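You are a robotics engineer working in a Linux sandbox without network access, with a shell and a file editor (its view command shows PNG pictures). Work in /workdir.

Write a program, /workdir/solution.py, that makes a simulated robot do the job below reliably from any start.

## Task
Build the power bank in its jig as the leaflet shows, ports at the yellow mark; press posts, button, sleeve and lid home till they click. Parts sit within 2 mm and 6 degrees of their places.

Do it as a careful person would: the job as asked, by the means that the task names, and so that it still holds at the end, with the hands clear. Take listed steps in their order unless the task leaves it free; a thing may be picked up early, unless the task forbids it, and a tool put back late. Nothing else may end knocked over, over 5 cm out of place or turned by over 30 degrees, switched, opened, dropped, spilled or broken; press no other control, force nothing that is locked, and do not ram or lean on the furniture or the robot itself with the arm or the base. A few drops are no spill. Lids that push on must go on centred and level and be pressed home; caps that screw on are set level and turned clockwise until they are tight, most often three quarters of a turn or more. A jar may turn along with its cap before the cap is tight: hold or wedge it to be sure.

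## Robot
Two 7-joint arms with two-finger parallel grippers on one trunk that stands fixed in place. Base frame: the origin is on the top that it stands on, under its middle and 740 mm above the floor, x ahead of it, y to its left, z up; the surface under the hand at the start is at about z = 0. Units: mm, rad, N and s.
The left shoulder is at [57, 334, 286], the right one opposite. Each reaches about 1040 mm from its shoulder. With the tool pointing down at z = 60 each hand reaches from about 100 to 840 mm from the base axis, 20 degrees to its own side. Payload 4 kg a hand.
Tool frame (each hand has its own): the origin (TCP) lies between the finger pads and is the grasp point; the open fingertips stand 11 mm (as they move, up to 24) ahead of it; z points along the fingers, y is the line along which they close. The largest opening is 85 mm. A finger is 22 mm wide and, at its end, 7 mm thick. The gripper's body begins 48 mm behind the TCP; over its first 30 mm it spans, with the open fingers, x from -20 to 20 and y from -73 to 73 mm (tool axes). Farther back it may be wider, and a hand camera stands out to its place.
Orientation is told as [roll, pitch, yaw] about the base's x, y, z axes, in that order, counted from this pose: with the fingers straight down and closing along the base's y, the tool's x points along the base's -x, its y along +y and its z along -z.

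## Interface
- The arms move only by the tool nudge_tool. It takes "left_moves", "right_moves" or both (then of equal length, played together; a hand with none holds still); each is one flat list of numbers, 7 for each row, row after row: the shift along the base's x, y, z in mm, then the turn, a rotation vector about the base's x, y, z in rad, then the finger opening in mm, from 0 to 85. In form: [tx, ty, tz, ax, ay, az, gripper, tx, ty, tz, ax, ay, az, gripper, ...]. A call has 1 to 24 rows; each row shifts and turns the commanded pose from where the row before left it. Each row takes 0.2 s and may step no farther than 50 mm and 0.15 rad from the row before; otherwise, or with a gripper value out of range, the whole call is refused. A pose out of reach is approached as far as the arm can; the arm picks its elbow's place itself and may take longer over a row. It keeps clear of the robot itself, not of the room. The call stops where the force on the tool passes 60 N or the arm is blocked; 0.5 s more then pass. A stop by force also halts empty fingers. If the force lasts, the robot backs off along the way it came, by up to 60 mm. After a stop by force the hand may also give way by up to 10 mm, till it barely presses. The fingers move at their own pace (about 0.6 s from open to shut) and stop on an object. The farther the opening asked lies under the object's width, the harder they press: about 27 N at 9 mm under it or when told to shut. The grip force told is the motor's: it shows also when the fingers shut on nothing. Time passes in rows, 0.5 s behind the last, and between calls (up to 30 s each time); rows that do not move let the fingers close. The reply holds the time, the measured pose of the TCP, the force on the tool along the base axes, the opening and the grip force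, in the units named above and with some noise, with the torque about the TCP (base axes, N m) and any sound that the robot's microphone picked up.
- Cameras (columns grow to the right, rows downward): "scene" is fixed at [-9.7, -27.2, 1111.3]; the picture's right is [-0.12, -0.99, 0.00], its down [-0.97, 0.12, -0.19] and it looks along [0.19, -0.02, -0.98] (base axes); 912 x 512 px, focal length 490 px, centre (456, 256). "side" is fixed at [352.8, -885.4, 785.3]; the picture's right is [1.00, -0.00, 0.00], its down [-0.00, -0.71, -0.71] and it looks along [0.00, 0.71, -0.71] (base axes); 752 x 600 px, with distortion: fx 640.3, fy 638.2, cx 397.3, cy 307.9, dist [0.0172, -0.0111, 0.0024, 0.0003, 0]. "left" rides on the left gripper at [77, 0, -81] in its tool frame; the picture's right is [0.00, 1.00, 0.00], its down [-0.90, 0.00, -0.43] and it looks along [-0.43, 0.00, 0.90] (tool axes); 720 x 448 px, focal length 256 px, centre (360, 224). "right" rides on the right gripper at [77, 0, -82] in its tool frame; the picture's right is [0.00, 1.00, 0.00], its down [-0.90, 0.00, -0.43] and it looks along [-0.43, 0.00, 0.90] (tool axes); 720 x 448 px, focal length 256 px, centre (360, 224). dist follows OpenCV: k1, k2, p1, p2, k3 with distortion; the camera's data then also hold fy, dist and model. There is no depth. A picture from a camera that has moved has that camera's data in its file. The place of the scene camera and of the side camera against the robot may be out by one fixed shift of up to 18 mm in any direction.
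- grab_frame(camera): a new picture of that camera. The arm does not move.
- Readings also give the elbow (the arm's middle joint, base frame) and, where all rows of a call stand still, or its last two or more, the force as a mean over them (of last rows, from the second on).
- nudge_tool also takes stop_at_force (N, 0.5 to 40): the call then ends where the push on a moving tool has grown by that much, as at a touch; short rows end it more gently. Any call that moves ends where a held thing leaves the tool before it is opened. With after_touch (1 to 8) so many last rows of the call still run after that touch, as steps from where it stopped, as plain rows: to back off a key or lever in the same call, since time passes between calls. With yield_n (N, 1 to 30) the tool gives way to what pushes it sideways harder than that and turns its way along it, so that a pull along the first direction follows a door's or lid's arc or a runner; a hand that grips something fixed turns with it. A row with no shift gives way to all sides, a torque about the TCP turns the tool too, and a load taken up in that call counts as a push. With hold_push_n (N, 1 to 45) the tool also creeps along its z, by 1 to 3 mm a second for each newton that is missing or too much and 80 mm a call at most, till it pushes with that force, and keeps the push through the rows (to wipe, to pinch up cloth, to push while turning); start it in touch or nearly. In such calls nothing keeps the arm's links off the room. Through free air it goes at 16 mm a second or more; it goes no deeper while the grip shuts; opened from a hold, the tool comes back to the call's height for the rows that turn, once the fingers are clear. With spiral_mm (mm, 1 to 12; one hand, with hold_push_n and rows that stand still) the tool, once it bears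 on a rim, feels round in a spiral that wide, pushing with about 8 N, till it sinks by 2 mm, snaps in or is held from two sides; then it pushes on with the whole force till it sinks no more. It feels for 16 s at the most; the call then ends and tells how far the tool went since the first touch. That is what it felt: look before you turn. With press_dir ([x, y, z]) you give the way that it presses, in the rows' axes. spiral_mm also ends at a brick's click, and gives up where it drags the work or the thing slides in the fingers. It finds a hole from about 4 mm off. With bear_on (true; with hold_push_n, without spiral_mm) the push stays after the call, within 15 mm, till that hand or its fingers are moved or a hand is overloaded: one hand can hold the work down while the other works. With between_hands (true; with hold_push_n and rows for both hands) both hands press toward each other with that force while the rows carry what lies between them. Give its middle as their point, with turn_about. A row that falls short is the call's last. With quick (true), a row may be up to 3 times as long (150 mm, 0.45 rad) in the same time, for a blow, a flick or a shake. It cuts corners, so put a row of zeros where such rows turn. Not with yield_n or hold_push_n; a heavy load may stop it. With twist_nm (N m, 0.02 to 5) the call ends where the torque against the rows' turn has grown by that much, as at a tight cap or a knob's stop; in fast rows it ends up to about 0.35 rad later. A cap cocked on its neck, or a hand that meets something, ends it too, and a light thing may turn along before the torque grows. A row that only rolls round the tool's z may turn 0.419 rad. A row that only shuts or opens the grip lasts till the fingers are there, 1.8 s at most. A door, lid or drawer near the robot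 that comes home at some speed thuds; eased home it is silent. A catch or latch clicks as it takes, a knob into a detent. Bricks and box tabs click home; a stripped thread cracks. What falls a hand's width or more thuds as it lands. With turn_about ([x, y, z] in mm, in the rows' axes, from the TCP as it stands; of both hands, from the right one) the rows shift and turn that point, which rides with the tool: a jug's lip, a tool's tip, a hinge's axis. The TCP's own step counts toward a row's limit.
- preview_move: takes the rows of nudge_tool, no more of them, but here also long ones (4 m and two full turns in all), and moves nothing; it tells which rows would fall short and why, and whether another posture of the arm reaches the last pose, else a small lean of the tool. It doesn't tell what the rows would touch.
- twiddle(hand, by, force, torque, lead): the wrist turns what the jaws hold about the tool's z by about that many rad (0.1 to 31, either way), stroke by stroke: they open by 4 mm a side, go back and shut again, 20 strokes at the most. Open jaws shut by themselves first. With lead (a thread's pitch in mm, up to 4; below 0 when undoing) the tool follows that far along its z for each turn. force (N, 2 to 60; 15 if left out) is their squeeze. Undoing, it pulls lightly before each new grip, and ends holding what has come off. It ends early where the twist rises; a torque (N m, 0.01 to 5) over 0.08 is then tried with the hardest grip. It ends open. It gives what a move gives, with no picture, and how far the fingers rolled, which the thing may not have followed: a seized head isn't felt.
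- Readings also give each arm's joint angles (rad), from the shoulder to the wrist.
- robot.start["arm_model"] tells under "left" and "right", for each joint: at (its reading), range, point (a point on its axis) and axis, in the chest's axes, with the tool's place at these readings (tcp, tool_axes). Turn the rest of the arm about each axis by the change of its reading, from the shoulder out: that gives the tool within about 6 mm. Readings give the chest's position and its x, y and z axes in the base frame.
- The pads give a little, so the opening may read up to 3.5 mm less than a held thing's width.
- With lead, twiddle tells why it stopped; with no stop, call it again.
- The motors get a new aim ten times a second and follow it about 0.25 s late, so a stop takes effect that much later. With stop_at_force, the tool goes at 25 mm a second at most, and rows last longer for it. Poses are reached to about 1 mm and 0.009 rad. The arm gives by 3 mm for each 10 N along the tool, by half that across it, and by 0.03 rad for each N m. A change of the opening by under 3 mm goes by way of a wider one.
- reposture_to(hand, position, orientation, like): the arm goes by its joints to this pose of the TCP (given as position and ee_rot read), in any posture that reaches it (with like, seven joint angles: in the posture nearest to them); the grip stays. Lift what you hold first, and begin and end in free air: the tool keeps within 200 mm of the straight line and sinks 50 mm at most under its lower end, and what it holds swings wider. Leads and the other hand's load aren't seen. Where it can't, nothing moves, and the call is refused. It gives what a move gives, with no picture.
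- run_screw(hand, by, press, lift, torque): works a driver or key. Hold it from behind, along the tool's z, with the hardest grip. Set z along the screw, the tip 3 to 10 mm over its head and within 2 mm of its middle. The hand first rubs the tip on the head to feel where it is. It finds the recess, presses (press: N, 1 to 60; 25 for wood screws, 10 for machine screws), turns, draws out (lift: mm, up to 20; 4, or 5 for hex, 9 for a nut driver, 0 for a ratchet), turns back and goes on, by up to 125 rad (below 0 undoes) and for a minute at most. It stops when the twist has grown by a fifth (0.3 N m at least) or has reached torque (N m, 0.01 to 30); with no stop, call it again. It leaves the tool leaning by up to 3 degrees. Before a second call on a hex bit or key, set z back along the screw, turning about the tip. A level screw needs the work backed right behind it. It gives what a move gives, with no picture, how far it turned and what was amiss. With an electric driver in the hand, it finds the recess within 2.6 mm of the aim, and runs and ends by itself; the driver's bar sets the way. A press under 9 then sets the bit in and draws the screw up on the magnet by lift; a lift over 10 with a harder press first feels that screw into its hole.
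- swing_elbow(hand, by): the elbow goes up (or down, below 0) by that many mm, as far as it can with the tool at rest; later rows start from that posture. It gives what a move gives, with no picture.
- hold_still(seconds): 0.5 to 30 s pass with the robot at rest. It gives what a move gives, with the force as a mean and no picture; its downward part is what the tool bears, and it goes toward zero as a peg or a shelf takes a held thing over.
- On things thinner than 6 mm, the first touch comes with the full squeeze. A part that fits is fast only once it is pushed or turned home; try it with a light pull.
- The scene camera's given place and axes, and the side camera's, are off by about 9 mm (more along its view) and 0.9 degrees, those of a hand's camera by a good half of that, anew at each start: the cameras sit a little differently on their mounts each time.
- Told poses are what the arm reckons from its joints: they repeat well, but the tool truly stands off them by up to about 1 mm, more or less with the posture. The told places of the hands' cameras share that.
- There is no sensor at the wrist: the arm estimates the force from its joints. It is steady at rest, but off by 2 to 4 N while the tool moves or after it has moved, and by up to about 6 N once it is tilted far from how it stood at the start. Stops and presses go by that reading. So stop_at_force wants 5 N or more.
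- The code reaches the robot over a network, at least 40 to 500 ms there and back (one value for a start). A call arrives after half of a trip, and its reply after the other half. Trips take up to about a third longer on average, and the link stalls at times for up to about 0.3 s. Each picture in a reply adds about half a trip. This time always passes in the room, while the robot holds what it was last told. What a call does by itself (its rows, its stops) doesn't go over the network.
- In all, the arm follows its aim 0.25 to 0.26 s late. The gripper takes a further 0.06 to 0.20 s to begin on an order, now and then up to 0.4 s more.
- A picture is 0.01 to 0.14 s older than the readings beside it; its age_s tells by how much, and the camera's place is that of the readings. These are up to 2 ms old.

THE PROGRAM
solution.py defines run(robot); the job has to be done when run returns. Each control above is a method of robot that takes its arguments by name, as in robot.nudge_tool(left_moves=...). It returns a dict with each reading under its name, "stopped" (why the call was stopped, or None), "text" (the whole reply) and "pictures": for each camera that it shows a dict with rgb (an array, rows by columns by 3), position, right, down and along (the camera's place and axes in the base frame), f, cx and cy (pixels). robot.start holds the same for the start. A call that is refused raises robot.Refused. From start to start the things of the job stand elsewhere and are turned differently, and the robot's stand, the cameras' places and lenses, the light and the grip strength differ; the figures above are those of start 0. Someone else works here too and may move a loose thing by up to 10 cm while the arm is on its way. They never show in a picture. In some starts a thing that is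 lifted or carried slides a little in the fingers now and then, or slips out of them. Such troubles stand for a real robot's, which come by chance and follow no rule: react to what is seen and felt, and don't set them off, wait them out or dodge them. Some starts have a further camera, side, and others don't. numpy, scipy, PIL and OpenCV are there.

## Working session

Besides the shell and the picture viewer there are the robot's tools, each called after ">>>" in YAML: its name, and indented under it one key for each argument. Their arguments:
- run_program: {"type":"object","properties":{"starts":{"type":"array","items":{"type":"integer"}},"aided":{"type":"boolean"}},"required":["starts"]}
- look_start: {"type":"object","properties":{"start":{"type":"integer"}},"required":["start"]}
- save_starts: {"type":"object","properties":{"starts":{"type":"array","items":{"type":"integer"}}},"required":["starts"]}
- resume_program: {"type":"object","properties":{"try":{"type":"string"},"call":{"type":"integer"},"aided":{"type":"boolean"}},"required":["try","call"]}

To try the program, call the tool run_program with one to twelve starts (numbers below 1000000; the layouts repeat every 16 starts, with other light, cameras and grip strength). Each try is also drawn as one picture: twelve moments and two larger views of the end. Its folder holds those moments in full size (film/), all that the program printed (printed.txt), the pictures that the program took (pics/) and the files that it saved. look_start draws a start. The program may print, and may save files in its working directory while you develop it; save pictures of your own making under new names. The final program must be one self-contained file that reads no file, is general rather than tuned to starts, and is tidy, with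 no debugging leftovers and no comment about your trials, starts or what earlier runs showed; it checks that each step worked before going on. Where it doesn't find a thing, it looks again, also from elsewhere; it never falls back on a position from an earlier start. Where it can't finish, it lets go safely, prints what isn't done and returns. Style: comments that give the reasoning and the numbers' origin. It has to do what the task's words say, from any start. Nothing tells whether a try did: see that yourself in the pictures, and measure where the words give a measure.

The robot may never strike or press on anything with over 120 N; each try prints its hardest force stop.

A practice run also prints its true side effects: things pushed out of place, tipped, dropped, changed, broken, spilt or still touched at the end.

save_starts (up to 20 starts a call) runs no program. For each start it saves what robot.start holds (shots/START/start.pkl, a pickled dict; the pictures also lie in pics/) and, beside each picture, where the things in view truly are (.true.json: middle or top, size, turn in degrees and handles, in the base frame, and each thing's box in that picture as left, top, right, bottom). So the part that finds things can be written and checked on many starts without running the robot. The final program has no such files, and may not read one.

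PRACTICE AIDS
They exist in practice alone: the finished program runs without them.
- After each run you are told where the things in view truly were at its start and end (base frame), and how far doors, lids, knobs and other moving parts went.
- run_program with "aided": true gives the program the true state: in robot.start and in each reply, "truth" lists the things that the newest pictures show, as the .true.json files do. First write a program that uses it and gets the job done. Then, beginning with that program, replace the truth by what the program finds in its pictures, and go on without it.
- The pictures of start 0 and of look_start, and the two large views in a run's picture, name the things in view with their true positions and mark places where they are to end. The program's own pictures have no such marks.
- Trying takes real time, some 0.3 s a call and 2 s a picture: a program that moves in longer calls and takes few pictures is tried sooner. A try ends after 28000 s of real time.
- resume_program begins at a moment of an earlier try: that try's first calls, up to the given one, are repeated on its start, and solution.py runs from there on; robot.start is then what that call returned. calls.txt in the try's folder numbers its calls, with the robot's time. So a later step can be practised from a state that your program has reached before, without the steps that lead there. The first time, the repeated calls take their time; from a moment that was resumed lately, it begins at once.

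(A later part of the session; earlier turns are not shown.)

```bash
cd /workdir && cat src/80_build.py && cat dev.py
```

```text
# ---------------------------------------------------------------------------
# Building
# ---------------------------------------------------------------------------

# The parts that click: where the fingertips press, from the part's middle, and
# their opening. Opened by 21 mm, the two 7 mm tips stand on the sleeve's long walls.
CLICKING = {"post": ((0,), 0), "button": ((0,), 0), "sleeve": ((0, -45, 45), 21), "lid": ((12, -70, 70), 0)}
# Offsets in the hand's axes for feeling for a hole. Its camera judges x worst.
# After each setback they are turned, so that new spots are tried.
PROBES = ((0, 0), (1.3, 0), (-1.3, 0), (0, 1.1), (0, -1.1), (2.8, 0), (-2.8, 0))
TOLERANCE = 2.0  # mm, from the task
# Pushes in N, tried in turn. The first stands just clear of the force reading's 4 N
# of error. In the grip they stay under its 27 N squeeze, so that the part does not
# slide; the fingertips go up to near the 40 N at which a call can be stopped.
GRIP_PUSHES = {"resting": (7, 7), "clicking": (7, 16, 22), "unsure": (7, 14)}
TIP_PUSHES = {"resting": (8, 16), "clicking": (22, 34)}


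def guided_points(kind):
    """Where a part's underside meets its guides."""
    return [(0, 0, 0)] if kind in ROUND else [(x, 0, 0) for x in POST_PLACES]


class Builder(Worker):
    @property
    def clicked(self):
        return self.readings["snaps"] > 0

    def measure_stack(self, views):
        """The stack has a mm of play in the jig, and each arm's reckoning is off by as much."""
        built, jig, spread = self.bench.built, self.bench.jig.frame, (1.5, 1.5, 0.7, 0.003, 0.003, 0.01)
        if len(built.marks):
            stack, share = fit(built, jig, views, spread, JIG.hiders.at(jig))
            if share < LIKELY:
                raise Mishap("what is in the jig does not look as it was built")
        else:  # the foot hides much or all of the empty jig, so the survey counts for half or all
            seen, share = fit(JIG, jig, views, spread)
            stack = jig if share < LIKELY else stepped(jig, step_between(jig, seen) / 2)
        self.bench.stack = stack

    def height(self, arm):
        """How high the held part's underside is over the jig's floor, at its higher end."""
        return apply(inverse(self.bench.stack) @ arm.tool @ arm.grip, guided_points(arm.held.kind))[:, 2].max()

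    def lower(self, arm, height, force=7.0, pace=2.0):
        """Lower the held part to this height, or until it touches."""
        arm.feel(shift(z=height - self.height(arm)) @ arm.aim, force, pace)

    def is_below(self, arm, height):
        """Whether the held part has got this far down. A bar that catches at one end swings in the fingers instead."""
        if arm.held.kind not in ROUND or arm.has_lost():
            self.measure_grip(arm, free=False)
        return self.height(arm) < height

    def thread(self, arm, step, place):
        """Bring the part into its guides. It is measured in the same pictures as the stack, so errors cancel."""
        def hand_at(height):
            return shift(z=height - step.seat) @ self.bench.stack @ place @ inverse(arm.grip)

        self.go_over(arm, hand_at(step.entry))
        views = []
        for side in (-35, 35, 0):
            arm.move(raised(pose(self.bench.stack[:3, 1] * side) @ hand_at(step.entry), arm.load_boxes()))
            views.append(self.measure_grip(arm))
        self.measure_stack(views)
        for probe in PROBES:
            self.lower(arm, step.entry + 8, pace=5)
            if self.readings["stopped"]:
                raise Mishap(f"the {step.kind} was stopped above its place")
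            self.measure_stack(views + [self.measure_grip(arm, free=False)])
            offset = pose((arm.tool @ turn(Z * arm.setbacks * PI / 4))[:3, :2] @ probe * (1, 1, 0))
            arm.settle(offset @ hand_at(step.entry + 5), apply(arm.grip, guided_points(step.kind)), 0.3)
            self.lower(arm, step.entry - 5.5)
            if self.clicked or self.is_below(arm, step.entry - 2.5):
                return
            self.rise(arm)
            self.measure_grip(arm)
        raise Mishap(f"the {step.kind} does not go in")

    def seat(self, arm, step):
        """Push the threaded part down in the grip till it stops. Returns whether it is home."""
        clicks, home = step.kind in CLICKING, self.clicked
        unsure = step.kind in ALIKE_ENDS and arm.held.toppled  # it may be upside down, and must not be forced
        with contextlib.suppress(Mishap):
            for force in GRIP_PUSHES["unsure" if unsure else "clicking" if clicks else "resting"]:
                if not home and not arm.has_lost():
                    self.lower(arm, step.seat - 25, force, pace=2.5)
                    home = self.clicked if clicks else self.is_below(arm, step.seat + TOLERANCE)
        return home

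    def pressing_pose(self, place, opening):
        """The arm, best the one already there, and its pose with the fingertips at this place in the stack."""
        options = [(arm, self.bench.stack @ hand_pose(place + Z * fingertip(opening), yaw))
                   for arm in self.arms for yaw in (0, PI)]
        options = [(arm, tool) for arm, tool in options if arm.reaches(tool, raised(tool, hand_boxes(0)))]
        if not options:
            raise Mishap("no hand can press there")
        return min(options, key=lambda option: length(step_between(option[0].aim, option[1]) * (1, 1, 1, 60, 60, 60)))

    def press(self, step):
        """Press a part that is in its guides home with the fingertips, harder each time."""
        spots, opening = CLICKING.get(step.kind, ((0,) if step.kind in ROUND else (-6, -45, 45), 0))
        solids = SHAPES[step.kind].solids
        self.last_seen = apply(self.bench.stack, X * step.x)
        for force, spot in itertools.product(TIP_PUSHES["clicking" if step.kind in CLICKING else "resting"], spots):
            place = np.array([step.x + spot, 0, step.seat + solids.heights(X * spot)[0]])
            arm, goal = self.pressing_pose(place, opening)
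            self.go_over(arm, goal)
            arm.set_opening(opening)
            arm.feel(shift(z=10) @ goal)
            arm.feel(shift(z=-15) @ goal, force, pace=2)
            proud = arm.tool[2, 3] - goal[2, 3]
            self.rise(arm)
            # Pressed in the middle, a part is down only if both its ends are.
            if self.clicked or (step.kind not in CLICKING and spot == spots[0] and abs(proud) < TOLERANCE):
                return
        raise Mishap(f"the {step.kind} does not go home")

    def fit_part(self, step):
        arm, place = self.fetch(step)
        self.thread(arm, step, place)
        thing, home = arm.held, self.seat(arm, step)
        # Let go before its click, a post would topple. It may also have been stood up on the wrong end.
        if not home and step.kind in ALIKE_ENDS and (thing.toppled or step.kind == "post"):
            bottom = (arm.tool @ arm.grip)[:3, 3]
            if thing.toppled:
                arm.expect(Thing(step.kind, arm.grip).turned_over().frame)
            if step.kind == "post":  # drawn straight up it jams and lifts the foot; leaning inward frees it
                lean = -0.12 * np.sign(step.x) * self.bench.stack[:3, 1]
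                arm.move(shift(z=12) @ turn_about(bottom, lean) @ arm.aim, pace=2)
            raise Mishap(f"the {step.kind} does not click")
        arm.let_go()
        arm.move(shift(z=25) @ arm.aim, pace=10)
        if not home:
            self.press(step)
        self.rise(arm)

    def recover(self, step):
        """Get clear after a mishap and find out where the part is. Returns whether it is home after all."""
        for arm in self.arms:
            if arm.held:
                arm.set_opening(0)  # for a fresh reading of the jaws, which a picture does not bring
            if arm.has_lost() or (arm.held and self.clicked):
                self.last_seen = arm.tool[:3, 3]
                arm.let_go()
            self.rise(arm)
        if self.clicked:
            return True
        place, self.last_seen = self.last_seen, None
        if arm := self.holder():
            arm.setbacks += 1
            if arm.setbacks > 2:
                self.set_down(arm)
            else:
                self.measure_grip(arm)
        elif place is not None:
            views = self.look_around(place)
            thing = self.bench.on_stack(views, step)
            if not thing:
                self.bench.find_parts(TableMap(views, place[:2] - 230, place[:2] + 230), views, self.missing(), 1)
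            elif step.kind == "post" or (inverse(self.bench.stack) @ thing.frame)[2, 3] > step.entry - 2.5:
                self.bench.loose.append(thing)
            else:
                self.press(step)
                return True
        return False

    def do_step(self, step):
        """Fit one part, in up to 15 attempts. Returns whether it is home."""
        self.readings["snaps"], self.last_seen, self.surveys_left, self.bench.kept_free = 0, None, 3, Boxes()
        for attempt in range(15):
            try:
                if not (attempt and self.recover(step)):
                    self.fit_part(step)
                self.bench.built += SHAPES[step.kind].at(shift(step.x, 0, step.seat))
                return True
            except Mishap as mishap:
                print(f"{step.kind}: {mishap}")
        return False

    def secure(self):
        """After a pop, press the parts that click again, the newest first."""
        for step in reversed(STEPS[:len(STEPS) - len(self.todo)]):
            if self.readings["pops"] > 0 and step.kind in CLICKING:
                self.readings["snaps"] = 0
                with contextlib.suppress(Mishap):
                    self.press(step)
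                self.readings["pops"] -= self.readings["snaps"]

    def withdraw(self):
        """Put down whatever is still held, and take both hands out of the way."""
        if arm := self.holder():
            with contextlib.suppress(Mishap):
                self.set_down(arm)
        if arm := self.holder():  # with no better place, on whatever is below it
            arm.feel(shift(z=-arm.aim[2, 3]) @ arm.aim, force=5, pace=3)
            arm.let_go()
        for arm in self.arms:
            try:
                self.park(arm)
            except Mishap as mishap:
                print(mishap)

    def build(self):
        views = self.survey()
        self.bench.first_places = [(thing.kind, thing.middle) for thing in self.bench.loose]
        if not self.missing() and min(thing.share for thing in self.bench.loose) > FAIR:
            self.bench.first_views = views
        while self.bench.jig and self.todo and self.do_step(self.todo[0]):
            self.todo.pop(0)
            self.secure()
        self.withdraw()
        if self.todo:
            print("Not fitted:", ", ".join(step.kind for step in self.todo))
        elif self.readings["pops"] > 0:
            print("All parts are fitted, but a catch has sprung open and does not take again.")
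        else:
            print("The power bank is built.")


def run(robot):
    Builder(robot).build()
import glob,pickle,time,os,sys
from mont import mont
for f in sorted(glob.glob('/workdir/src/*.py')): exec(compile(open(f).read(),f,'exec'))
np.set_printoptions(precision=2,suppress=True,linewidth=170)
DS={int(d.split('start')[1])%16:d for d in glob.glob('/workdir/runs/00[67]_start*')}
def mkviews(P,lens):
    V=[]
    for p in P:
        h=p['cam']
        if h not in lens: continue
        r=p['read']; v=View(p,pose(r[h+'_position'],Rotation.from_euler('xyz',r[h+'_ee_rot']).as_matrix()@np.diag([-1.,1,-1])),r[h+'_grip_width'],lens[h]); v.h=h; v.truth=p.get('truth'); V.append(v)
    return V
def load(k):
    lens={'left':Lens(),'right':Lens()}; V=mkviews(pickle.load(open(DS[k]+'/pics.pkl','rb')),lens); f=f'/tmp/lens{k}.pkl'
    if not os.path.exists(f):
        for h in lens: calibrate_by_features([v for v in V if v.h==h])
        pickle.dump({h:lens[h].error for h in lens},open(f,'wb'))
    for h,e in pickle.load(open(f,'rb')).items(): lens[h].error=e
    for h in lens: balance_colours([v for v in V if v.h==h])
    T={(t['name'],round(t['centre'][0]/8) if t['name'] in('round cell','brass post') else 0,round(t['centre'][1]/8) if t['name'] in('round cell','brass post') else 0):t for v in V for t in v.truth}
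    m=[t for t in T.values() if t['name']=='minus rail'][0]['centre']
    return V,list(T.values()),shift(m[0]+33,m[1]-222)@turn(-Z*PI/2)
NAMES={'case foot':'foot','minus rail':'minus rail','deep cell spacer':'deep spacer','shallow cell spacer':'shallow spacer','plus rail':'plus rail','charging board':'board','round cell':'cell','brass post':'post','push button':'button','case sleeve':'sleeve','case lid':'lid'}
def tpose(t): return pose(t['centre'])@turn(Z*np.radians(t['yaw']))@shift(z=-t['size'][2]/2)
def overlay(v,shapes,around=None,size=(640,400),zoom=None,hiders=None,gamma=.7,spacing=3,rotate=True):
    P=v.project(np.concatenate([s.solids.corners().reshape(-1,3) for s in shapes]) if around is None else np.reshape(around,(-1,3)))
    c=P.mean(0); A=np.eye(2)
    if rotate and len(P)>2:
        d=np.linalg.svd(P-c,full_matrices=False)[2][0]; A=np.array([d,[-d[1],d[0]]])
    Q=(P-c)@A.T; c=c+(Q.max(0)+Q.min(0))/2@A
    z=zoom or min(np.array(size)/(np.ptp(Q,axis=0)+14)); M=np.c_[A*z,np.array(size)/2-A@c*z]
    im=cv2.warpAffine(v.rgb,M,size,flags=cv2.INTER_CUBIC); im=((im/255.)**gamma*255).astype(np.uint8)
    for s in shapes:
        if not len(s.marks): continue
        for q in Edges(v,s,hiders or Boxes(),spacing).pixel@M[:,:2].T+M[:,2]: cv2.circle(im,(int(q[0]*16),int(q[1]*16)),12,(255,0,255),-1,cv2.LINE_AA,4)
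    return im
def nearest(V,p,n=5):
    V=[v for v in V if v.shows(np.array([p]))[0]]; return sorted(V,key=lambda v:length(v.eye-p))[:n]
def close0():
    lens={'left':Lens(),'right':Lens()}; V=mkviews(pickle.load(open('/workdir/runs/005_start0/pics.pkl','rb'))+pickle.load(open('/workdir/runs/003_start0/pics.pkl','rb')),lens); f='/tmp/lensc0.pkl'
    if not os.path.exists(f):
        for h in lens: calibrate_by_features([v for v in V if v.h==h])
        pickle.dump({h:lens[h].error for h in lens},open(f,'wb'))
    for h,e in pickle.load(open(f,'rb')).items(): lens[h].error=e
    return V
def seq(d):
    f=open(glob.glob('/workdir/runs/'+d+'/pics.seq')[0],'rb'); P=[]
    while 1:
        try: p=pickle.load(f)
        except Exception: return P
        p['rgb']=cv2.imdecode(p['rgb'],1); P.append(p)
def toolof(r,h): return pose(r[h+'_position'],Rotation.from_euler('xyz',r[h+'_ee_rot']).as_matrix()@np.diag([-1.,1,-1]))
def wire(v,B,im=None,s=2,col=(255,0,255)):
    if im is None: im=((cv2.resize(v.rgb,None,fx=s,fy=s,interpolation=cv2.INTER_CUBIC)/255.)**.6*255).astype(np.uint8)
    for c in (v.project(B.corners())+.5)*s-.5:
        for i,j in itertools.combinations(range(8),2):
            if i^j in(1,2,4): cv2.line(im,tuple(map(int,c[i]*16)),tuple(map(int,c[j]*16)),col,1,cv2.LINE_AA,4)
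    return im
def mkarms():
    s=pickle.load(open('/workdir/shots/0/start.pkl','rb')); return [Arm(None,s,h) for h in('left','right')]
def ortho(v,F,xs,ys,s=3,gamma=.55,grid=20):
    u,w=np.meshgrid(np.arange(xs[0]*s,xs[1]*s)/s,np.arange(ys[0]*s,ys[1]*s)/s)
    im=sample(v.rgb,v.project(apply(F,np.dstack([u,w,0*u]))),cv2.INTER_CUBIC); im=((im/255.)**gamma*255).astype(np.uint8)
    if grid:
      for x in range(xs[0]//grid*grid,xs[1],grid):
        cv2.putText(im,str(x),(int((x-xs[0])*s)-8,10),0,.35,(255,255,0))
        for y in range(ys[0]//grid*grid,ys[1],grid): cv2.circle(im,(int((x-xs[0])*s),int((y-ys[0])*s)),1,(255,0,255),-1); cv2.putText(im,str(y),(0,int((y-ys[0])*s)+3),0,.35,(255,255,0))
    return im
def fitdims(make,p,sets,iters=5,name='',prior=3.):
    """sets: list of [frame,views,hiders]"""
    from scipy.spatial import cKDTree
    keys=list(p); x=np.array([p[k] for k in keys],float)+.00137; x0=x.copy()
    for it in range(iters):
        S=make(**dict(zip(keys,x))); D=[make(**dict(zip(keys,x+1e-4*e))) for e in np.eye(len(x))]
        N=np.eye(len(x))/prior**2; g=-(x-x0)/prior**2; qs=[]
        for st in sets:
            f,vs,hid=st
            if it==0: f,q=fit(S,f,vs,(1.5,1.5,1.5,.03,.03,.02),hid)
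            E=[e for v in vs if len(e:=Edges(v,S.at(f),hid,1.5))>5]; rows=[]
            if not E: continue
            for n,e in enumerate(E):
                r=e.rates(f); dm=[]
                for d in D:
                    pts=d.at(f).outline(e.view.eye)[0]; dd=(pts[cKDTree(pts).query(e.point)[1]]-e.point)/1e-4; dd[length(dd)>5]=0; dm.append((r[:,:3]*(dd@f[:3,:3])).sum(1))
                nv=np.zeros((len(e),3*len(E))); nv[:,3*n:3*n+3]=r[:,:3]; rows.append(np.c_[np.array(dm).T,r,nv])
            A=np.concatenate(rows); sc,wh=map(np.concatenate,zip(*(e.scan(3) for e in E))); w,o=nearest_edges(sc,wh,np.zeros(len(A)),1.5 if it<2 else .8); qs.append(w.mean())
            k=len(x); H=A.T@(A*w[:,None]); b=A.T@(w*o); H[k:,k:]+=np.diag([.1]*3+[100]*3+[1/.15**2]*(3*len(E))); Hi=np.linalg.inv(H[k:,k:])
            N+=H[:k,:k]-H[:k,k:]@Hi@H[k:,:k]; g+=b[:k]-H[:k,k:]@Hi@b[k:]; st[0]=f; st.append((Hi,H[k:,:k],b[k:]))
        dx=np.linalg.solve(N,g); x+=dx
        for st in sets:
            if len(st)>3: Hi,C,b=st.pop(); st[0]=moved(st[0],(Hi@(b-C@dx))[:6])@st[0]
    print(name,' '.join('%s=%.2f(%.2f)'%t for t in zip(keys,x,np.sqrt(np.diag(np.linalg.inv(N))))),np.round(qs,2)); return make(**dict(zip(keys,x)))
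def support_pic(v,S,size=(400,200),hiders=None,gamma=.7,dots=True):
    P=v.project(S.solids.corners().reshape(-1,3)); c=P.mean(0)
    d=np.linalg.svd(P-c,full_matrices=False)[2][0]; A=np.array([d,[-d[1],d[0]]])
    Q=(P-c)@A.T; c=c+(Q.max(0)+Q.min(0))/2@A
    z=min(np.array(size)/(np.ptp(Q,axis=0)+14)); M=np.c_[A*z,np.array(size)/2-A@c*z]
    im=cv2.warpAffine(v.rgb,M,size,flags=cv2.INTER_CUBIC); im=(np.clip(im*v.lens.gain/255.,0,1)**gamma*255).astype(np.uint8)
    e=Edges(v,S,hiders or Boxes(),2.5)
    if dots and len(e):
        w=nearest_edges(*e.scan(3),np.zeros(len(e)),1.)[0]
        for q,x in zip(e.pixel@M[:,:2].T+M[:,2],w): cv2.circle(im,(int(q[0]*16),int(q[1]*16)),16,(0,255,255) if x>.6 else (255,255,0) if x>.3 else (255,0,255),-1,cv2.LINE_AA,4)
    return im
def things(k): return [Thing(*x) for x in pickle.load(open(f'/tmp/things{k}.pkl','rb'))]
def mosaic(V,z=8,low=(20,-640),high=(730,560),s=1.):
    u,w=np.meshgrid(np.arange(high[1],low[1],-1/s),np.arange(high[0],low[0],-1/s)); P=np.dstack([w,u,0*u+z]); A=0; W=0
    for v in V:
        d=P-v.eye; wt=(v.shows(P)*(np.abs(d[...,2])/length(d))**16*(300/v.eye[2])**2)[...,None]; A=A+sample(v.rgb,v.project(P))*v.lens.gain*wt; W=W+wt
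    return (np.clip(A/(W+1e-9)/255,0,1)**.7*255).astype(np.uint8)
def bench(k):
    B=Bench(); B.jig=Thing('jig',pickle.load(open(f'/tmp/jig{k}.pkl','rb'))); B.racks=[Thing('rack',B.jig.frame@p) for p in RACK_PLACES]; B.loose=things(k); B.stack=B.jig.frame; B.clutter=Boxes(*pickle.load(open(f'/tmp/clutter{k}.pkl','rb')))
    return B
def states(d):
    f=open('/workdir/runs/'+d+'/state.seq','rb'); S=[]
    while 1:
        try: S.append(pickle.load(f))
        except Exception: return S
def runviews(d):
    S=states(d); lens={h:Lens() for h in('left','right')}
    for h in lens: lens[h].error=S[0]['arms'][h]['error']; lens[h].gain=S[0]['arms'][h]['gain']
    P=seq(d); V=mkviews(P,lens)
    for v,p in zip(V,P): v.read=p['read']; v.tag=p['tag']
    return V,S
def bright(v,crop=None,s=1,label=None):
    im=(np.clip(v.rgb*v.lens.gain/255.,0,1)**.7*255).astype(np.uint8)
    if crop: im=im[crop[2]:crop[3],crop[0]:crop[1]]
    im=cv2.resize(im,None,fx=s,fy=s,interpolation=cv2.INTER_CUBIC)
    if label is not None: cv2.putText(im,str(label),(3,14),0,.5,(255,255,0))
    return im
def survey_set(d):
    if d.isdigit():
        V,T,J=load(int(d)); return V,bench(int(d))
    V,S=runviews(d); V=V[:26]; s=S[0]; B=Bench(); B.jig=Thing('jig',s['jig']); B.stack=B.jig.frame; B.racks=[Thing('rack',r) for r in s['racks']]; B.loose=[Thing(k,f) for k,f,q in s['loose']]
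    return V,B
def restore(d,n):
    """bench, arms and planner as they were at picture n of a run"""
    V,S=runviews(d); s=[s for s in S if s['n']<=n+1][-1]; B=Bench(); B.jig=Thing('jig',s['jig']); B.stack=s['stack']; B.racks=[Thing('rack',r) for r in s['racks']]; B.loose=[Thing(k,f) for k,f,q in s['loose']]
    for st in STEPS[:len(STEPS)-s['todo']]: B.built+=SHAPES[st.kind].at(shift(st.x,0,st.seat))
    R=dict(V[n].read); A=[Arm(None,R,h) for h in('left','right')]
    for a in A:
        x=s['arms'][a.name]; a.grip=x['grip']; a.held=x['held'] and Thing(x['held'],a.tool@a.grip)
    return V,B,A,Planner(B,A),STEPS[len(STEPS)-s['todo']]
```

```bash
cd /workdir && cat src/60_plan.py
```

```text
# ---------------------------------------------------------------------------
# Planning: nothing moves here
# ---------------------------------------------------------------------------

CRUISE = 135  # nothing on the bench is taller than the finished bank, 125 mm
DETOURS = ((0, 0, 40), (0, 0, 110), (-70, 0, 70), (70, 0, 70), (-150, 0, 20), (-130, 0, 160), (0, 0, 220))

Pick = namedtuple("Pick", "cost arm thing grasp opening")
Push = namedtuple("Push", "arm start way")
Meeting = namedtuple("Meeting", "cost giver_tool grasp")


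def raised(tool, load):
    """The pose straight above at which the hand and its load pass over everything."""
    return shift(z=max(0, CRUISE - load.at(tool).bounds()[0, 2])) @ tool


def way_in(frame, grasp):
    """The hand's pose where it stands clear of a part, and where it closes on it."""
    return frame @ pose(-grasp.way_in) @ grasp.tool, frame @ grasp.tool


def cheapest(options, price):
    """The option with the least price. Each comes with a lower bound, which saves pricing most."""
    best = None
    for bound, option in sorted(options, key=lambda entry: entry[0]):
        if best and best[0] <= bound:
            break
        priced = price(bound, *option)
        if priced and (not best or priced[0] < best[0]):
            best = priced
    return best


class Planner:
    def __init__(self, bench, arms):
        self.bench, self.arms = bench, arms

    def other(self, arm):
        return self.arms[arm is self.arms[0]]

    def without(self, things):
        """A planner for the bench as it would be with these things gone."""
        bench = copy.copy(self.bench)
        bench.loose = [thing for thing in bench.loose if thing not in things]
        return Planner(bench, self.arms)

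    def can_work(self, arm, tool):
        """Whether the arm reaches this pose and the air above it, with its forearm clear of the robot."""
        idle = self.other(arm)
        if not arm.reaches(tool, shift(z=CRUISE) @ tool):
            return False
        forearm = arm.posture(arm.joints_for(tool))[1][1:]
        return forearm.bounds()[0, 0] > 130 or forearm.clearance(OWN_BODY + idle.limb(idle.parked, 85)[:1]) > 10

    def route(self, arm, goal):
        """Poses to pass, the goal last, such that turning the joints evenly hits nothing; or None."""
        load = arm.load_boxes()
        fixed = self.bench.obstacles(but=arm.held) + self.bench.ground() + self.other(arm).boxes()

        def room(joints):
            tool, links = arm.posture(joints)
            return min(gap(load.at(tool), fixed), gap(links[1:], fixed))

        def passable(start, end):
            shares = np.linspace(0, 1, 5 + int(np.abs(end - start).max() / 0.12))[:, None]
            path = start + shares * (end - start)
            places = np.array([arm.posture(joints)[0][:3, 3] for joints in path])
            # reposture_to refuses a way that sinks by 50 mm or strays by 200.
            return (places[:, 2].min() > places[[0, -1], 2].min() - 35
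                    and length(places - places[0] - shares * (places[-1] - places[0])).max() < 170
                    and all(room(joints) > margin for joints in path[1:-1]))

        def vias():
            for detour, share in itertools.product(DETOURS, (0.5, 0, 1, 0.25, 0.75)):
                via = pose(detour) @ arm.posture(here + share * (there - here))[0]
                if (joints := arm.joints_for(via)) is not None and room(joints) > margin + 5:
                    yield via, joints

        if arm.reaches(goal):
            here, there = arm.read("joint angles"), arm.joints_for(goal)
            margin = min(12, room(here) - 3, room(there) - 3)
            if room(there) > 0 and passable(here, there):
                return [goal]
            ways, unreached = [([], here)], dict(enumerate(vias() if room(there) > 0 else ()))
            for stops, start in ways:  # breadth first: the list grows on the way
                for number, (via, joints) in list(unreached.items()):
                    if passable(start, joints):
                        if passable(joints, there):
                            return stops + [via, goal]
                        ways.append((stops + [via], unreached.pop(number)[1]))
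        return None

    def placing(self, arm, step, grip, width):
        """The best turn for a held part in the stack, with its cost; None if this grip will not do."""
        turns = 1 if step.kind in ONE_WAY else 24 if step.kind in ROUND else 2
        fixed, options = self.bench.obstacles(but=arm.held), []
        # The hand may lean by up to 50 degrees. Held at a very end, a bar's far hole is out of sight.
        if grip[2, 2] > -0.65 or abs(apply(inverse(grip), Z * fingertip(width))[0]) > 68:
            return None
        for number in range(turns):
            place = shift(step.x, 0, step.seat) @ turn(Z * 2 * PI * number / turns)
            tool = self.bench.stack @ place @ inverse(grip)
            if step.kind in ROUND:  # with the jaws square to the bank, or turned by steps from there
                place = place @ turn(-Z * (yaw_of(inverse(grip) @ turn(Z * PI / 2)) % (2 * PI / turns)))
                tool = self.bench.stack @ place @ inverse(grip)
            if arm.reaches(tool, shift(z=CRUISE - JIG_TOP - step.seat) @ tool):
                askew = abs(tool[:3, 1] @ self.bench.stack[:3, 0])
                options.append((strain(arm.joints_for(tool)) + askew, (place, tool)))

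        def price(cost, place, tool):
            room = min(gap(hand_boxes(round(width) + 8).at(shift(z=z) @ tool), fixed) for z in (0, 30, 60))
            return (cost + max(0, 3 - room) / 2, place) if room > 0.5 else None

        return cheapest(options, price)

    def meeting(self, giver, step, grip, width):
        """Where one hand shows a part, so that the other can take it the right way up."""
        taker, fixed = self.other(giver), self.bench.obstacles() + box(2000, 2000, (-100, CRUISE))
        giving = hand_boxes(round(width) + 12)

        def postures(grasp):
            clear, closed = way_in(grip, grasp)
            across = unit(closed[:3, 2] - Z) * giver.side  # from the one wrist to the other
            centred = turn(swing(across, Y)) @ pose(-closed[:3, 3] / 2)
            for roll, yaw, tip, x, y, z in itertools.product(np.arange(12) * PI / 6, (0, -0.5, 0.5), (0, -0.4, 0.4),
                                                             (250, 330), (-140, 0, 140), (240,)):
                tool = pose((x, y, z)) @ turn(Z * yaw) @ turn(X * tip) @ turn(Y * roll) @ centred
                if (giver.reaches(tool, tool @ shift(z=-90))
                        and taker.reaches(tool @ closed, tool @ clear @ shift(z=-70))):
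                    over_stack = max(0, 1 - length((x, y) - self.bench.stack[:2, 3]) / 200)
                    yield (strain(giver.joints_for(tool)) + strain(taker.joints_for(tool @ closed)) + over_stack,
                           (tool, closed, grasp))

        def price_posture(cost, tool, closed, grasp):
            hands = giving.at(tool) + hand_boxes(round(grasp.width) + 14).at(tool @ closed)
            if gap(hands, fixed) > 10 and giver.limb(tool, width).clearance(taker.limb(tool @ closed, grasp.width)) > 4:
                return Meeting(cost, tool, grasp)
            return None

        def price_grasp(cost, grasp):
            placing = self.placing(taker, step, inverse(grasp.tool), grasp.width)
            found = placing and cheapest(postures(grasp), price_posture)
            return found and found._replace(cost=cost)

        options = []
        for grasp in grasps(step.kind):
            room = min(hand_boxes(round(grasp.width) + 14).at(tool).clearance(giving) for tool in way_in(grip, grasp))
            if room > 6:
                options.append((grasp.cost + max(0, 20 - room) / 4, (grasp,)))
        return cheapest(sorted(options, key=lambda entry: entry[0])[:6], price_grasp)

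    def picks(self, things):
        """Every grasp of these things that an arm can reach and has room for, with its cost."""
        ground = self.bench.ground()
        for thing, arm in itertools.product(things, self.arms):
            idle = self.other(arm)
            fixed = (self.bench.obstacles(but=thing) + idle.limb(idle.parked, 85).grown(40)).near(thing.middle, 450)
            clutter = self.bench.clutter.near(thing.solids.corners(), 100)
            hiders = clutter.grown(6) + self.bench.hiders(but=thing).near(thing.middle, 150)
            across = max(0, -arm.side * thing.middle[1]) / 200  # on its own side an arm has more room
            for grasp in grasps(thing.kind, thing.up):
                clear, closed = way_in(thing.frame, grasp)
                if not self.can_work(arm, closed):
                    continue
                cost, options = grasp.cost + strain(arm.joints_for(closed)) + across + self.bench.snag_cost(closed), []
                cost += 6 * hiders.hide((clear @ NOMINAL_MOUNT)[:3, 3], thing.solids[0].corners()).mean()
                for spare in (14, 9, 5):  # mm by which the jaws open beyond the part's width
                    hand = hand_boxes(round(grasp.width) + spare)
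                    room = gap(hand.at(closed) + hand.at(clear) + hand.at(shift(z=45) @ clear), fixed)
                    if room > 0.7 and gap(hand.at(closed), ground) > -1.8:
                        # The clutter is known only in spots, so it costs but does not forbid.
                        crowding = max(0, 25 - (hand.at(closed) + hand.at(clear)).clearance(clutter)) / 2
                        crowding += 3 * max(0, 2.4 - gap(hand.at(shift(z=3) @ closed), ground))  # beside a rest
                        options.append(Pick(cost + crowding + 6 / min(room, 6) + 6 / spare,
                                            arm, thing, grasp, grasp.width + spare))
                        if room > 5 and not crowding:
                            break
                if options:
                    yield min(options, key=lambda pick: pick.cost)

    def pick(self, step, things):
        """The best grasp, if any: to place the part, else to hand it over, else to turn it toward upright."""
        picks, known = sorted(self.picks(things), key=lambda pick: pick.cost), {}

        def price(cost, pick):
            # Turning a round part about its axis changes nothing for placing it.
            key = (pick.arm, pick.grasp.tool[2 if step.kind in ROUND else slice(3)].round(2).tobytes())
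            if key not in known:
                known[key] = self.placing(pick.arm, step, inverse(pick.grasp.tool), pick.grasp.width)
            return known[key] and pick._replace(cost=cost + known[key][0])

        def price_handover(cost, pick):
            meeting = self.meeting(pick.arm, step, inverse(pick.grasp.tool), pick.grasp.width)
            return meeting and pick._replace(cost=cost + meeting.cost)

        direct = [(pick.cost, (pick,)) for pick in picks if pick.thing.up[2] > 0.6]
        return (cheapest(direct, price) or cheapest([(pick.cost, (pick,)) for pick in picks[:40]], price_handover)
                or min(picks, key=lambda pick: pick.cost + 20 * pick.grasp.tool[2, 2], default=None))

    def pushes(self, thing):
        """The pushes that bring a hemmed-in part to where it can be taken, the shortest first."""
        (rest, size), supports = resting(thing.kind, thing.up), self.bench.supports()
        sole, part, hand = thing.frame @ rest, thing.shape.hiders.at(thing.frame), hand_boxes(0)
        fixed = (self.bench.obstacles() + self.bench.ground()).near(thing.middle, 600)
        tightest = min(gap(part, fixed), 0) - 1.5
        # Whatever it may lie against is square to the jig.
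        square = PI / 4 - (yaw_of(sole) - yaw_of(self.bench.jig.frame) + PI / 4) % (PI / 2)
        veers = dict.fromkeys((square * (abs(square) < 0.25), 0.3, -0.3, square))

        def passes(boxes, way, margin=0.0):
            places = np.linspace(0, way, int(length(way) / 15))
            return all(gap(boxes.at(pose(place)), fixed) > margin for place in places)

        def starts(side, veer):
            """The shut fingers behind the middle of one side; off its middle they would slide past it."""
            face, (span, width) = sole @ turn(Z * side * PI / 2), np.roll(size[:2], side)
            spot = apply(face, (-span / 2, 0, size[2] / 2))
            frame = shift(*spot[:2]) @ turn(Z * (yaw_of(face) + veer))
            for lean, yaw, offset, low in itertools.product((*LEANS, 0.12, -0.12), np.arange(4) * PI / 2,
                                                            np.linspace(-1, 1, 13), (1.5 - size[2] / 2, -1, 1)):
                tool = turn(X * lean) @ hand_pose(Z * fingertip(0), yaw)
                tool = frame @ shift(0, offset * (width / 4 + 8), spot[2] + low - hand.at(tool).bounds()[0, 2]) @ tool
                start, off_middle = pose(-18 * frame[:3, 0]) @ tool, (hand.at(tool).gaps(spot).min() + 1) / width
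                if off_middle < 0.3 and passes(hand.at(start), Z * CRUISE):
                    cost = (abs(lean) + 12 * off_middle + self.bench.snag_cost(start)
                            + max(0, 4 - gap(hand.at(shift(z=2.5) @ start), fixed)))
                    yield from ((cost + strain(arm.joints_for(start)), arm, start)
                                for arm in self.arms if self.can_work(arm, start))

        options = {}
        for distance, side, veer in itertools.product((50, 100, 170, 280, 380), (0, 2, 1, 3), veers):
            way = distance * turn(Z * (yaw_of(sole) + side * PI / 2 + veer))[:3, 0]
            if not passes(part, way, tightest):
                continue
            if (side, veer) not in options:
                options[side, veer] = sorted(starts(side, veer), key=lambda option: option[0])
            free = (Push(arm, start, way) for _, arm, start in options[side, veer]
                    if self.can_work(arm, pose(way) @ start) and passes(hand.at(start), way))
            lying = pose(sole[:3, 3] + way - 25 * unit(way)) @ turn(Z * yaw_of(sole))  # level, even if it leans now
            lying[2, 3] = supports.heights(box(*size / 2).grown(-3).at(lying).corners()).max()
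            if (push := next(free, None)) and any(self.picks([Thing(thing.kind, lying @ inverse(rest))])):
                yield push

    def clearing(self, thing):
        """The way to take or push a part that the fewest others block: a grasp of one of them, and the room needed."""
        alone, rooms = self.without(self.bench.loose), []
        for pick in sorted(alone.picks([thing]), key=lambda pick: pick.cost):
            rooms.append(union(hand_boxes(round(pick.opening)).at(tool) for tool in way_in(thing.frame, pick.grasp)))
        for push in alone.pushes(thing):
            moving = hand_boxes(0).at(push.start) + thing.solids.grown(12)
            rooms.append(union(moving.at(pose(place)) for place in np.linspace(0, push.way, 12)))
        options = [([other for other in self.bench.loose if other is not thing and gap(other.solids, room) < 2], room)
                   for room in rooms]
        for blockers, room in sorted(options, key=lambda option: len(option[0]) or np.inf)[:20]:
            if pick := min(self.picks(blockers), key=lambda pick: pick.cost, default=None):
                return pick, room
        return None, Boxes()

    def drawing_out(self, arm):
        """Poses that draw a part lengthwise from under clutter, which it would else lift along.

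        To pass over what lies in the way it is tipped about its covered end, which stays as low as it can.
        """
        corners = arm.held.shape.solids.at(arm.aim @ arm.grip).corners().reshape(-1, 3)
        close, load = self.bench.clutter.near(corners, 40).middles, arm.load_boxes()
        if not len(close):
            return []
        fixed = self.bench.obstacles() + self.bench.ground().grown(-4)
        along = unit(np.cross(arm.aim[:3, 1], Z))
        along *= np.sign(((arm.aim[:3, 3] - close) @ along).sum())
        covered_end = corners[np.argmin(corners @ (along + Z))]
        for lift, distance, angle in itertools.product((2, 8, 14, 25), (65, 45), (0.1, 0.25, 0.4)):
            tipping = shift(z=lift) @ turn_about(covered_end, np.cross(along, Z) * angle)
            way = [tipping @ pose(along * done) @ arm.aim for done in np.linspace(0, distance, 6)]
            if arm.reaches(*way, raised(way[-1], load)) and all(gap(load.at(tool), fixed) > 2 for tool in way):
                return [way[0], way[-1]]
        return []

    def setting_down(self, arm):
        """The hand's pose to put its part on free, level ground, as near to upright as it can; and the drop."""
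        thing, ground, hand, options = arm.held, self.bench.ground(), hand_boxes(round(arm.width) + 14), []
        fixed, back = self.bench.obstacles() + self.bench.clutter + self.bench.kept_free, -arm.grip[2, :3]
        # The button is too small to hand over, so it is righted by way of its side.
        for rank, up in enumerate([Z] + [back * (1, 1, 0) + 1e-3 * X] * (thing.kind == "button") + [back]):
            rest, size = resting(thing.kind, up)
            tool = inverse(arm.grip @ rest)
            if thing.kind == "button":  # from 20 degrees on its rim it settles by itself, and the fingers stay higher
                tool = turn_about(unit(tool[:3, 2] * (1, 1, 0)) * size[0] / 2, 0.45 * swing(tool[:3, 2], -Z)) @ tool
            drop = max(0, -hand.at(tool).bounds()[0, 2])  # where the fingers touch down before the part
            for x, y, yaw in itertools.product(range(135, 600, 35), range(-500, 501, 40), np.arange(8) * PI / 4):
                sole = shift(x, y, ground.heights((x, y, 0))[0]) @ turn(Z * yaw)
                goal = shift(z=drop) @ sole @ tool
                if tool[2, 2] < -0.6 and drop < 12 and arm.reaches(goal):
                    cost = 8 * rank + strain(arm.joints_for(goal)) + np.hypot(x - 330, y - 180 * arm.side) / 200
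                    options.append((cost, box(*size[:2] / 2, (0, size[2])).at(sole), goal, drop))
        for margin, (_, part, goal, drop) in itertools.product((25, 12), sorted(options, key=lambda option: option[0])):
            level = np.ptp(ground.heights(part.grown(8).corners())) == 0 and gap(part + hand.at(goal), ground) > -0.5
            if (level and gap(part, fixed) > margin
                    and gap(hand.at(goal) + hand.at(shift(z=60) @ goal), fixed) > margin / 3
                    and self.can_work(arm, goal) and self.route(arm, raised(goal, arm.load_boxes()))):
                return goal, drop
        raise Mishap(f"there is no room to put the {thing.kind} down")
```

```bash
cd /workdir && cat src/46_things.py src/55_grasps.py
```

```text
# ---------------------------------------------------------------------------
# The loose parts
# ---------------------------------------------------------------------------

ROUND = ("post", "cell", "button")
ONE_WAY = ("jig", "board", "lid")  # their two ends differ
ALIKE_ENDS = ("post", "sleeve")  # they look the same upside down, but do not click so


def nearest_views(views, point, count):
    """The closest views of a point, all of one hand: the arms disagree by up to 2 mm."""
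    showing = sorted((view for view in views if view.shows(point[None])[0]), key=lambda view: length(view.eye - point))
    return [view for view in showing if view.lens is showing[0].lens][:count]


def resting(kind, up):
    """How a part rests when its direction `up` is uppermost.

    Returns a frame in the part, at the middle of the face that it lies on with
    x along that face, and the part's size along the axes of that frame.
    """
    faces = [Z, -Z, unit(up * (1, 1, 0))] if kind in ROUND else [Z, -Z, Y, -Y, X, -X]
    top = max(faces, key=up.dot)
    along = X if top[2] or not (kind in ROUND or top[0]) else Z
    axes = np.column_stack([along, np.cross(top, along), top])
    size = length(axes.T * np.ptp(SHAPES[kind].solids.bounds(), axis=0))
    return pose(SHAPES[kind].middle - top * size[2] / 2, axes), size


class Thing:
    def __init__(self, kind, frame):
        self.kind, self.shape, self.frame = kind, SHAPES[kind], frame
        self.share = 0.0  # of its outline, that the last pictures bore out
        self.top_seen = False  # whether a hand has looked straight at its top or underside
        self.toppled = abs(frame[2, 2]) < 0.7  # whether it was found on its side

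    @property
    def solids(self):
        return self.shape.solids.at(self.frame)

    @property
    def middle(self):
        return apply(self.frame, self.shape.middle)

    @property
    def up(self):
        """Which way is up, in the part's own axes."""
        return self.frame[2, :3]

    def refit(self, views, off, hiders=Boxes()):
        """Fit the pose to the views, from a guess that is about `off` mm wrong."""
        if self.kind not in ROUND:
            turns = (0.03, 0.015, 0.015)  # rad for each mm at a bar's end; its roll shows worse
        elif abs(self.up[2]) > 0.9995 or self.kind == "button":
            turns = (0.003, 0.003, 1e-4)  # what rests on so small a face rests level
        else:
            turns = np.array([1, 1, 1e-3]) * 0.7 / self.shape.middle[2]
        self.frame, self.share = fit(self.shape, self.frame, views, off * np.r_[1, 1, 1, turns], hiders)
        return self

    def bed(self, ground, views, hiders):
        """Take a bar's tilt from the ground that it lies on, unless the pictures speak against it.

        From above, its roll shows only to about 5 degrees. At rest, its middle
        is as low as the ground under its underside lets it be.
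        """
        if self.kind in ROUND:
            return
        rest, size = resting(self.kind, self.up)
        top = self.frame @ rest @ shift(z=size[2])  # it is the top that the pictures place well
        sole = shift(*top[:2, 3]) @ turn(Z * yaw_of(top))
        grid = np.array(list(itertools.product(np.linspace(-0.5, 0.5, 81), np.linspace(-0.5, 0.5, 25), [0]))) * size
        rise_x, rise_y, height = linprog(Z, -grid - Z, -ground.heights(apply(sole, grid)),
                                         bounds=[(-0.7, 0.7), (-0.7, 0.7), (0, None)]).x
        bedded = sole @ shift(z=height) @ turn_about(Z * size[2], np.arcsin([rise_y, -rise_x, 0])) @ inverse(rest)
        frame, share = fit(self.shape, bedded, views, (1.5, 1.5, 0.7, 0.004, 0.004, 0.01), hiders, pivot=bedded @ rest)
        if share > self.share - 0.06:
            self.frame, self.share = frame, share

    def reconsider(self, views, hiders):
        """From afar, a bar looks much the same moved on by some holes. Returns whether it had been taken wrongly."""
        pitch = CELL_PLACES[1] - CELL_PLACES[0]
        rivals = [self.frame @ shift(count * pitch) for count in (-2, -1, 1, 2) if self.kind not in ROUND]
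        best = max((Thing(self.kind, frame).refit(views, 2, hiders) for frame in rivals),
                   key=lambda thing: thing.share, default=self)
        if wrong := best.share > self.share + 0.12:
            self.frame, self.share = best.frame, best.share
        return wrong

    def choose_face(self, views, hiders):
        """The button's outline tells how its axis lies, and only its small hole which end is the underside."""
        def hole_shows(thing):
            """By how much a spot near the middle of the underside is darker than all of a ring around it."""
            # The ring lies between hole and rim; along its axis, the button is known to 1.5 mm.
            spots = np.array([0 * X, *3.1 * spokes(8)])[:, None] + np.outer(np.linspace(-1.5, 1.5, 9), Z)
            spots, total = apply(thing.frame, spots), 0.0
            for view in views:
                if unit(thing.middle - view.eye) @ thing.frame[:3, 2] > 0.4 and not hiders.hide(view.eye, spots).any():
                    red = np.log(sample(view.rgb, view.project(spots), cv2.INTER_CUBIC)[..., 0] + 5.0)
                    total += max(0, *(red[1:].min(axis=0) - red[0])) - 0.06  # grain gives that much
            return total

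        def best_of(places, tips):
            frames = [pose(place) @ turn(tip) @ pose(-self.shape.middle) for place in places for tip in tips]
            return max((Thing(self.kind, frame).refit(views, 3, hiders) for frame in frames),
                       key=lambda thing: thing.share + 0.03 * thing.up[2])

        rolled_to = best_of(self.middle + [0 * X, *9 * spokes(6)], [0 * X]).middle  # by about its own width
        best = best_of([rolled_to], (0 * X, *spokes(25) * PI / 2))  # standing, or lying any way round
        self.frame, self.share = max(best, best.turned_over(), key=hole_shows).frame, best.share

    def turned_over(self, axis=X):
        """The same thing after half a turn about the middle of its main body."""
        solids = self.shape.solids
        return Thing(self.kind, self.frame @ turn_about(solids.middles[solids.halves.prod(axis=1).argmax()], axis * PI))

    def merit(self, axis, views, hiders):
        """What speaks for this pose against the one turned over. Top up has the benefit of the doubt."""
        telltales = self.shape.at(self.frame).unlike(self.shape.at(self.turned_over(axis).frame))
        if self.kind in ROUND:  # from farther off, the rings on their ends run together
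            views = [view for view in views if length(view.eye - self.middle) < 190]
        return evidence(telltales, views, hiders, chance=0.3 - 0.1 * self.up[2]) + 5 * self.up[2]

    def choose_side(self, views, hiders):
        """Turned over or end for end, only details differ. Returns whether it had been taken wrongly."""
        if self.kind in (*ALIKE_ENDS, "button") or self.top_seen:
            return False
        before = self.frame
        for axis in (Z, X, Y, Z) if self.kind in ONE_WAY else (X,):
            other = self.turned_over(axis).refit(views, 1.5, hiders)
            if other.merit(axis, views, hiders) > self.merit(axis, views, hiders) + 12:  # six pixels of outline
                self.frame, self.share = other.frame, other.share
        return self.frame is not before


def candidates(table, views, kind, attitude, count, supports, hiders=Boxes()):
    """Places where a thing may lie with this roll and pitch, each fitted to the nearest views."""
    shape, (roll, pitch), found = SHAPES[kind], attitude, []
    rest = turn(Y * pitch) @ turn(X * roll) @ pose(-shape.middle)
    rest = shift(z=-shape.solids.at(rest).bounds()[0, 2]) @ rest
    leaning = pitch or roll % (PI / 2)
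    round_trip = 2 * PI if leaning or kind in ONE_WAY else 0.01 if kind in ROUND and roll != PI / 2 else PI
    # With yaws 0.07 rad apart, a bar's ends are guessed to within 3 mm.
    for frame in table.guesses(shape, rest, np.arange(0, round_trip, 0.07), supports, count):
        thing = Thing(kind, frame)
        near = nearest_views(views, thing.middle, 5)
        if leaning and near:
            thing.refit(near, 7, hiders)
        if len(near) > 1 and thing.refit(near, 4, hiders).share > 0.15:
            found.append(thing.refit(near, 2, hiders))
            if kind == "board" and thing.share > 0.3:  # its plate fits all four ways round
                found += [thing.turned_over(axis).refit(near, 2, hiders) for axis in (X, Y, Z)]
    return found
# ---------------------------------------------------------------------------
# Ways to hold a part
# ---------------------------------------------------------------------------

# `tool` and `way_in` (from where the fingers stand clear) are in the part's frame.
Grasp = namedtuple("Grasp", "tool way_in width cost")

# What the fingers close on, for a part that is the right way up: its length and
# width, how high over the underside their tips may stay (best first), and its place.
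# A bar is held within its middle 112 mm, where its weight does not swing it far.
# The board is too thin to pinch off the table; it is taken by one socket, or over all three.
Handle = namedtuple("Handle", "span width lows place", defaults=[np.eye(4)])
HANDLES = {"foot": [Handle(112, 29.7, [0.5])], "post": [Handle(8, 8, [60])],
           "minus rail": [Handle(112, 24, [-3, -0.5])], "plus rail": [Handle(112, 24, [-3, -0.5])],
           "deep spacer": [Handle(112, 24, [2, 10])], "cell": [Handle(18, 18, [37, 47])],
           "shallow spacer": [Handle(112, 24, [1, 6])], "button": [Handle(10, 10.5, [1.5, 4])],
           "board": [Handle(14, 6.8, [3.5], shift(-28)), Handle(7, 57.8, [4.5, 6.5], shift(-30.4) @ turn(Z * PI / 2))],
           "sleeve": [Handle(112, 29.8, [60])], "lid": [Handle(112, 30, [4])]}
LEANS = (0, 0.25, -0.25, 0.5, -0.5, PI / 4, -PI / 4)


def pinch(x, low, depth, lean, width):
    """The hand with its lowest corner at height `low`, and the lowest `depth` mm of its pads around x."""
    tool = turn(Y * (PI + lean)) @ shift(z=-fingertip(width))
    pad = apply(tool, list(itertools.product(range(-11, 12, 2), [0], fingertip(width) - np.arange(0, 30, 2))))
    bottom = pad[:, 2].min()
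    return shift(x - pad[pad[:, 2] <= bottom + depth, 0].mean(), 0, low - bottom) @ tool


def wall_pinches(rest, size):
    """A sleeve on its flat side is too wide for the jaws, so they pinch one of its narrow walls.

    The hand leans out from an open end, and the upper corner of one finger
    reaches in as far as the sleeve's upper lip allows.
    """
    for end, wall, lean, flip in itertools.product((-PI / 2, PI / 2), (-82, 82), (0.5, 0.65, 0.8), (0, PI)):
        frame = rest @ turn(Z * end)
        low = 1.5 + 11 * np.sin(lean)  # of the fingertip's middle
        x = size[1] / 2 + 11 / np.cos(lean) - (size[2] - 4.5 - low) * np.tan(lean)
        tool = hand_pose((x, wall, low), 0, lean) @ shift(z=-fingertip(2)) @ turn(Z * flip)
        yield Grasp(frame @ tool, frame[:3, :3] @ tool[:3, 2] * 42, 2.1, 4 * (0.8 - lean))


def grasps(kind, up=Z):
    """The ways to take a part whose direction `up` is uppermost."""
    rest, size = resting(kind, up)
    handles, standing = HANDLES[kind], kind in ROUND and rest[2, 2]
    if rest[2, 2] <= 0:
        lows = [max(0.5, size[2] - 20), max(size[2] / 2 - 1.5, size[2] - 10)]
        handles = [Handle(*size[:2], lows)]
        if size[0] < 75 and not standing:  # rolled against something, it can still be taken by its two ends
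            handles.append(Handle(32, size[0], [lows[1] / 2, size[2] / 2], turn(Z * PI / 2)))
        if kind == "board" and rest[1, 2]:  # it rests on one edge and its sockets; the other edge stands free
            handles = [Handle(112, 1.4, [16.5], shift(y=apply(inverse(rest), 0.7 * Z)[1]))]
    if handles[0].width > 80:
        return list(wall_pinches(rest, size))
    yaws, found = np.arange(24) * PI / 12 if standing else (0, PI), []
    for rank, (span, width, lows, place) in enumerate(handles):
        reach = max(span / 2 - 11, 0)  # a finger is 22 mm wide
        offsets = np.linspace(-reach, reach, 2 * int(np.ceil(reach / 15)) + 1)
        spots = list(itertools.product(offsets, lows))
        if span > 100:  # of a bar that lies beside the stack, only a very end may be free
            spots += itertools.product((3 - size[0] / 2, size[0] / 2 - 3), lows)
        elif span > 60:  # and so of a rod that has rolled under something
            spots += [(-span / 2, lows[0]), (span / 2, lows[0])]
        for (offset, low), lean in itertools.product(spots, LEANS):
            # A toppled button is held by the half that will be uppermost, so that it can be stood up.
            upward = (size[2] / 2 - low) * np.tan(lean) if kind == "button" and rest[2, 2] <= 0 else 0
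            tool = pinch(offset + upward, low, size[2] - low, lean, width)
            if lean < -0.3 and WRIST_BOXES.at(rest @ place @ tool).clearance(SHAPES[kind].solids) < -4:
                continue  # the lowered camera would come down on the part
            cost = 3 * rank + abs(offset) / 20 + 4 * abs(lean) + 1.5 * lows.index(low)
            cost += 6 * (kind == "foot" and lean < -0.3)  # from a lowered camera, the foot hides the jig
            found += [Grasp(rest @ place @ turn(Z * yaw) @ tool, rest[:3, 2] * (low - size[2] - 14), width, cost)
                      for yaw in yaws]
    return found
```

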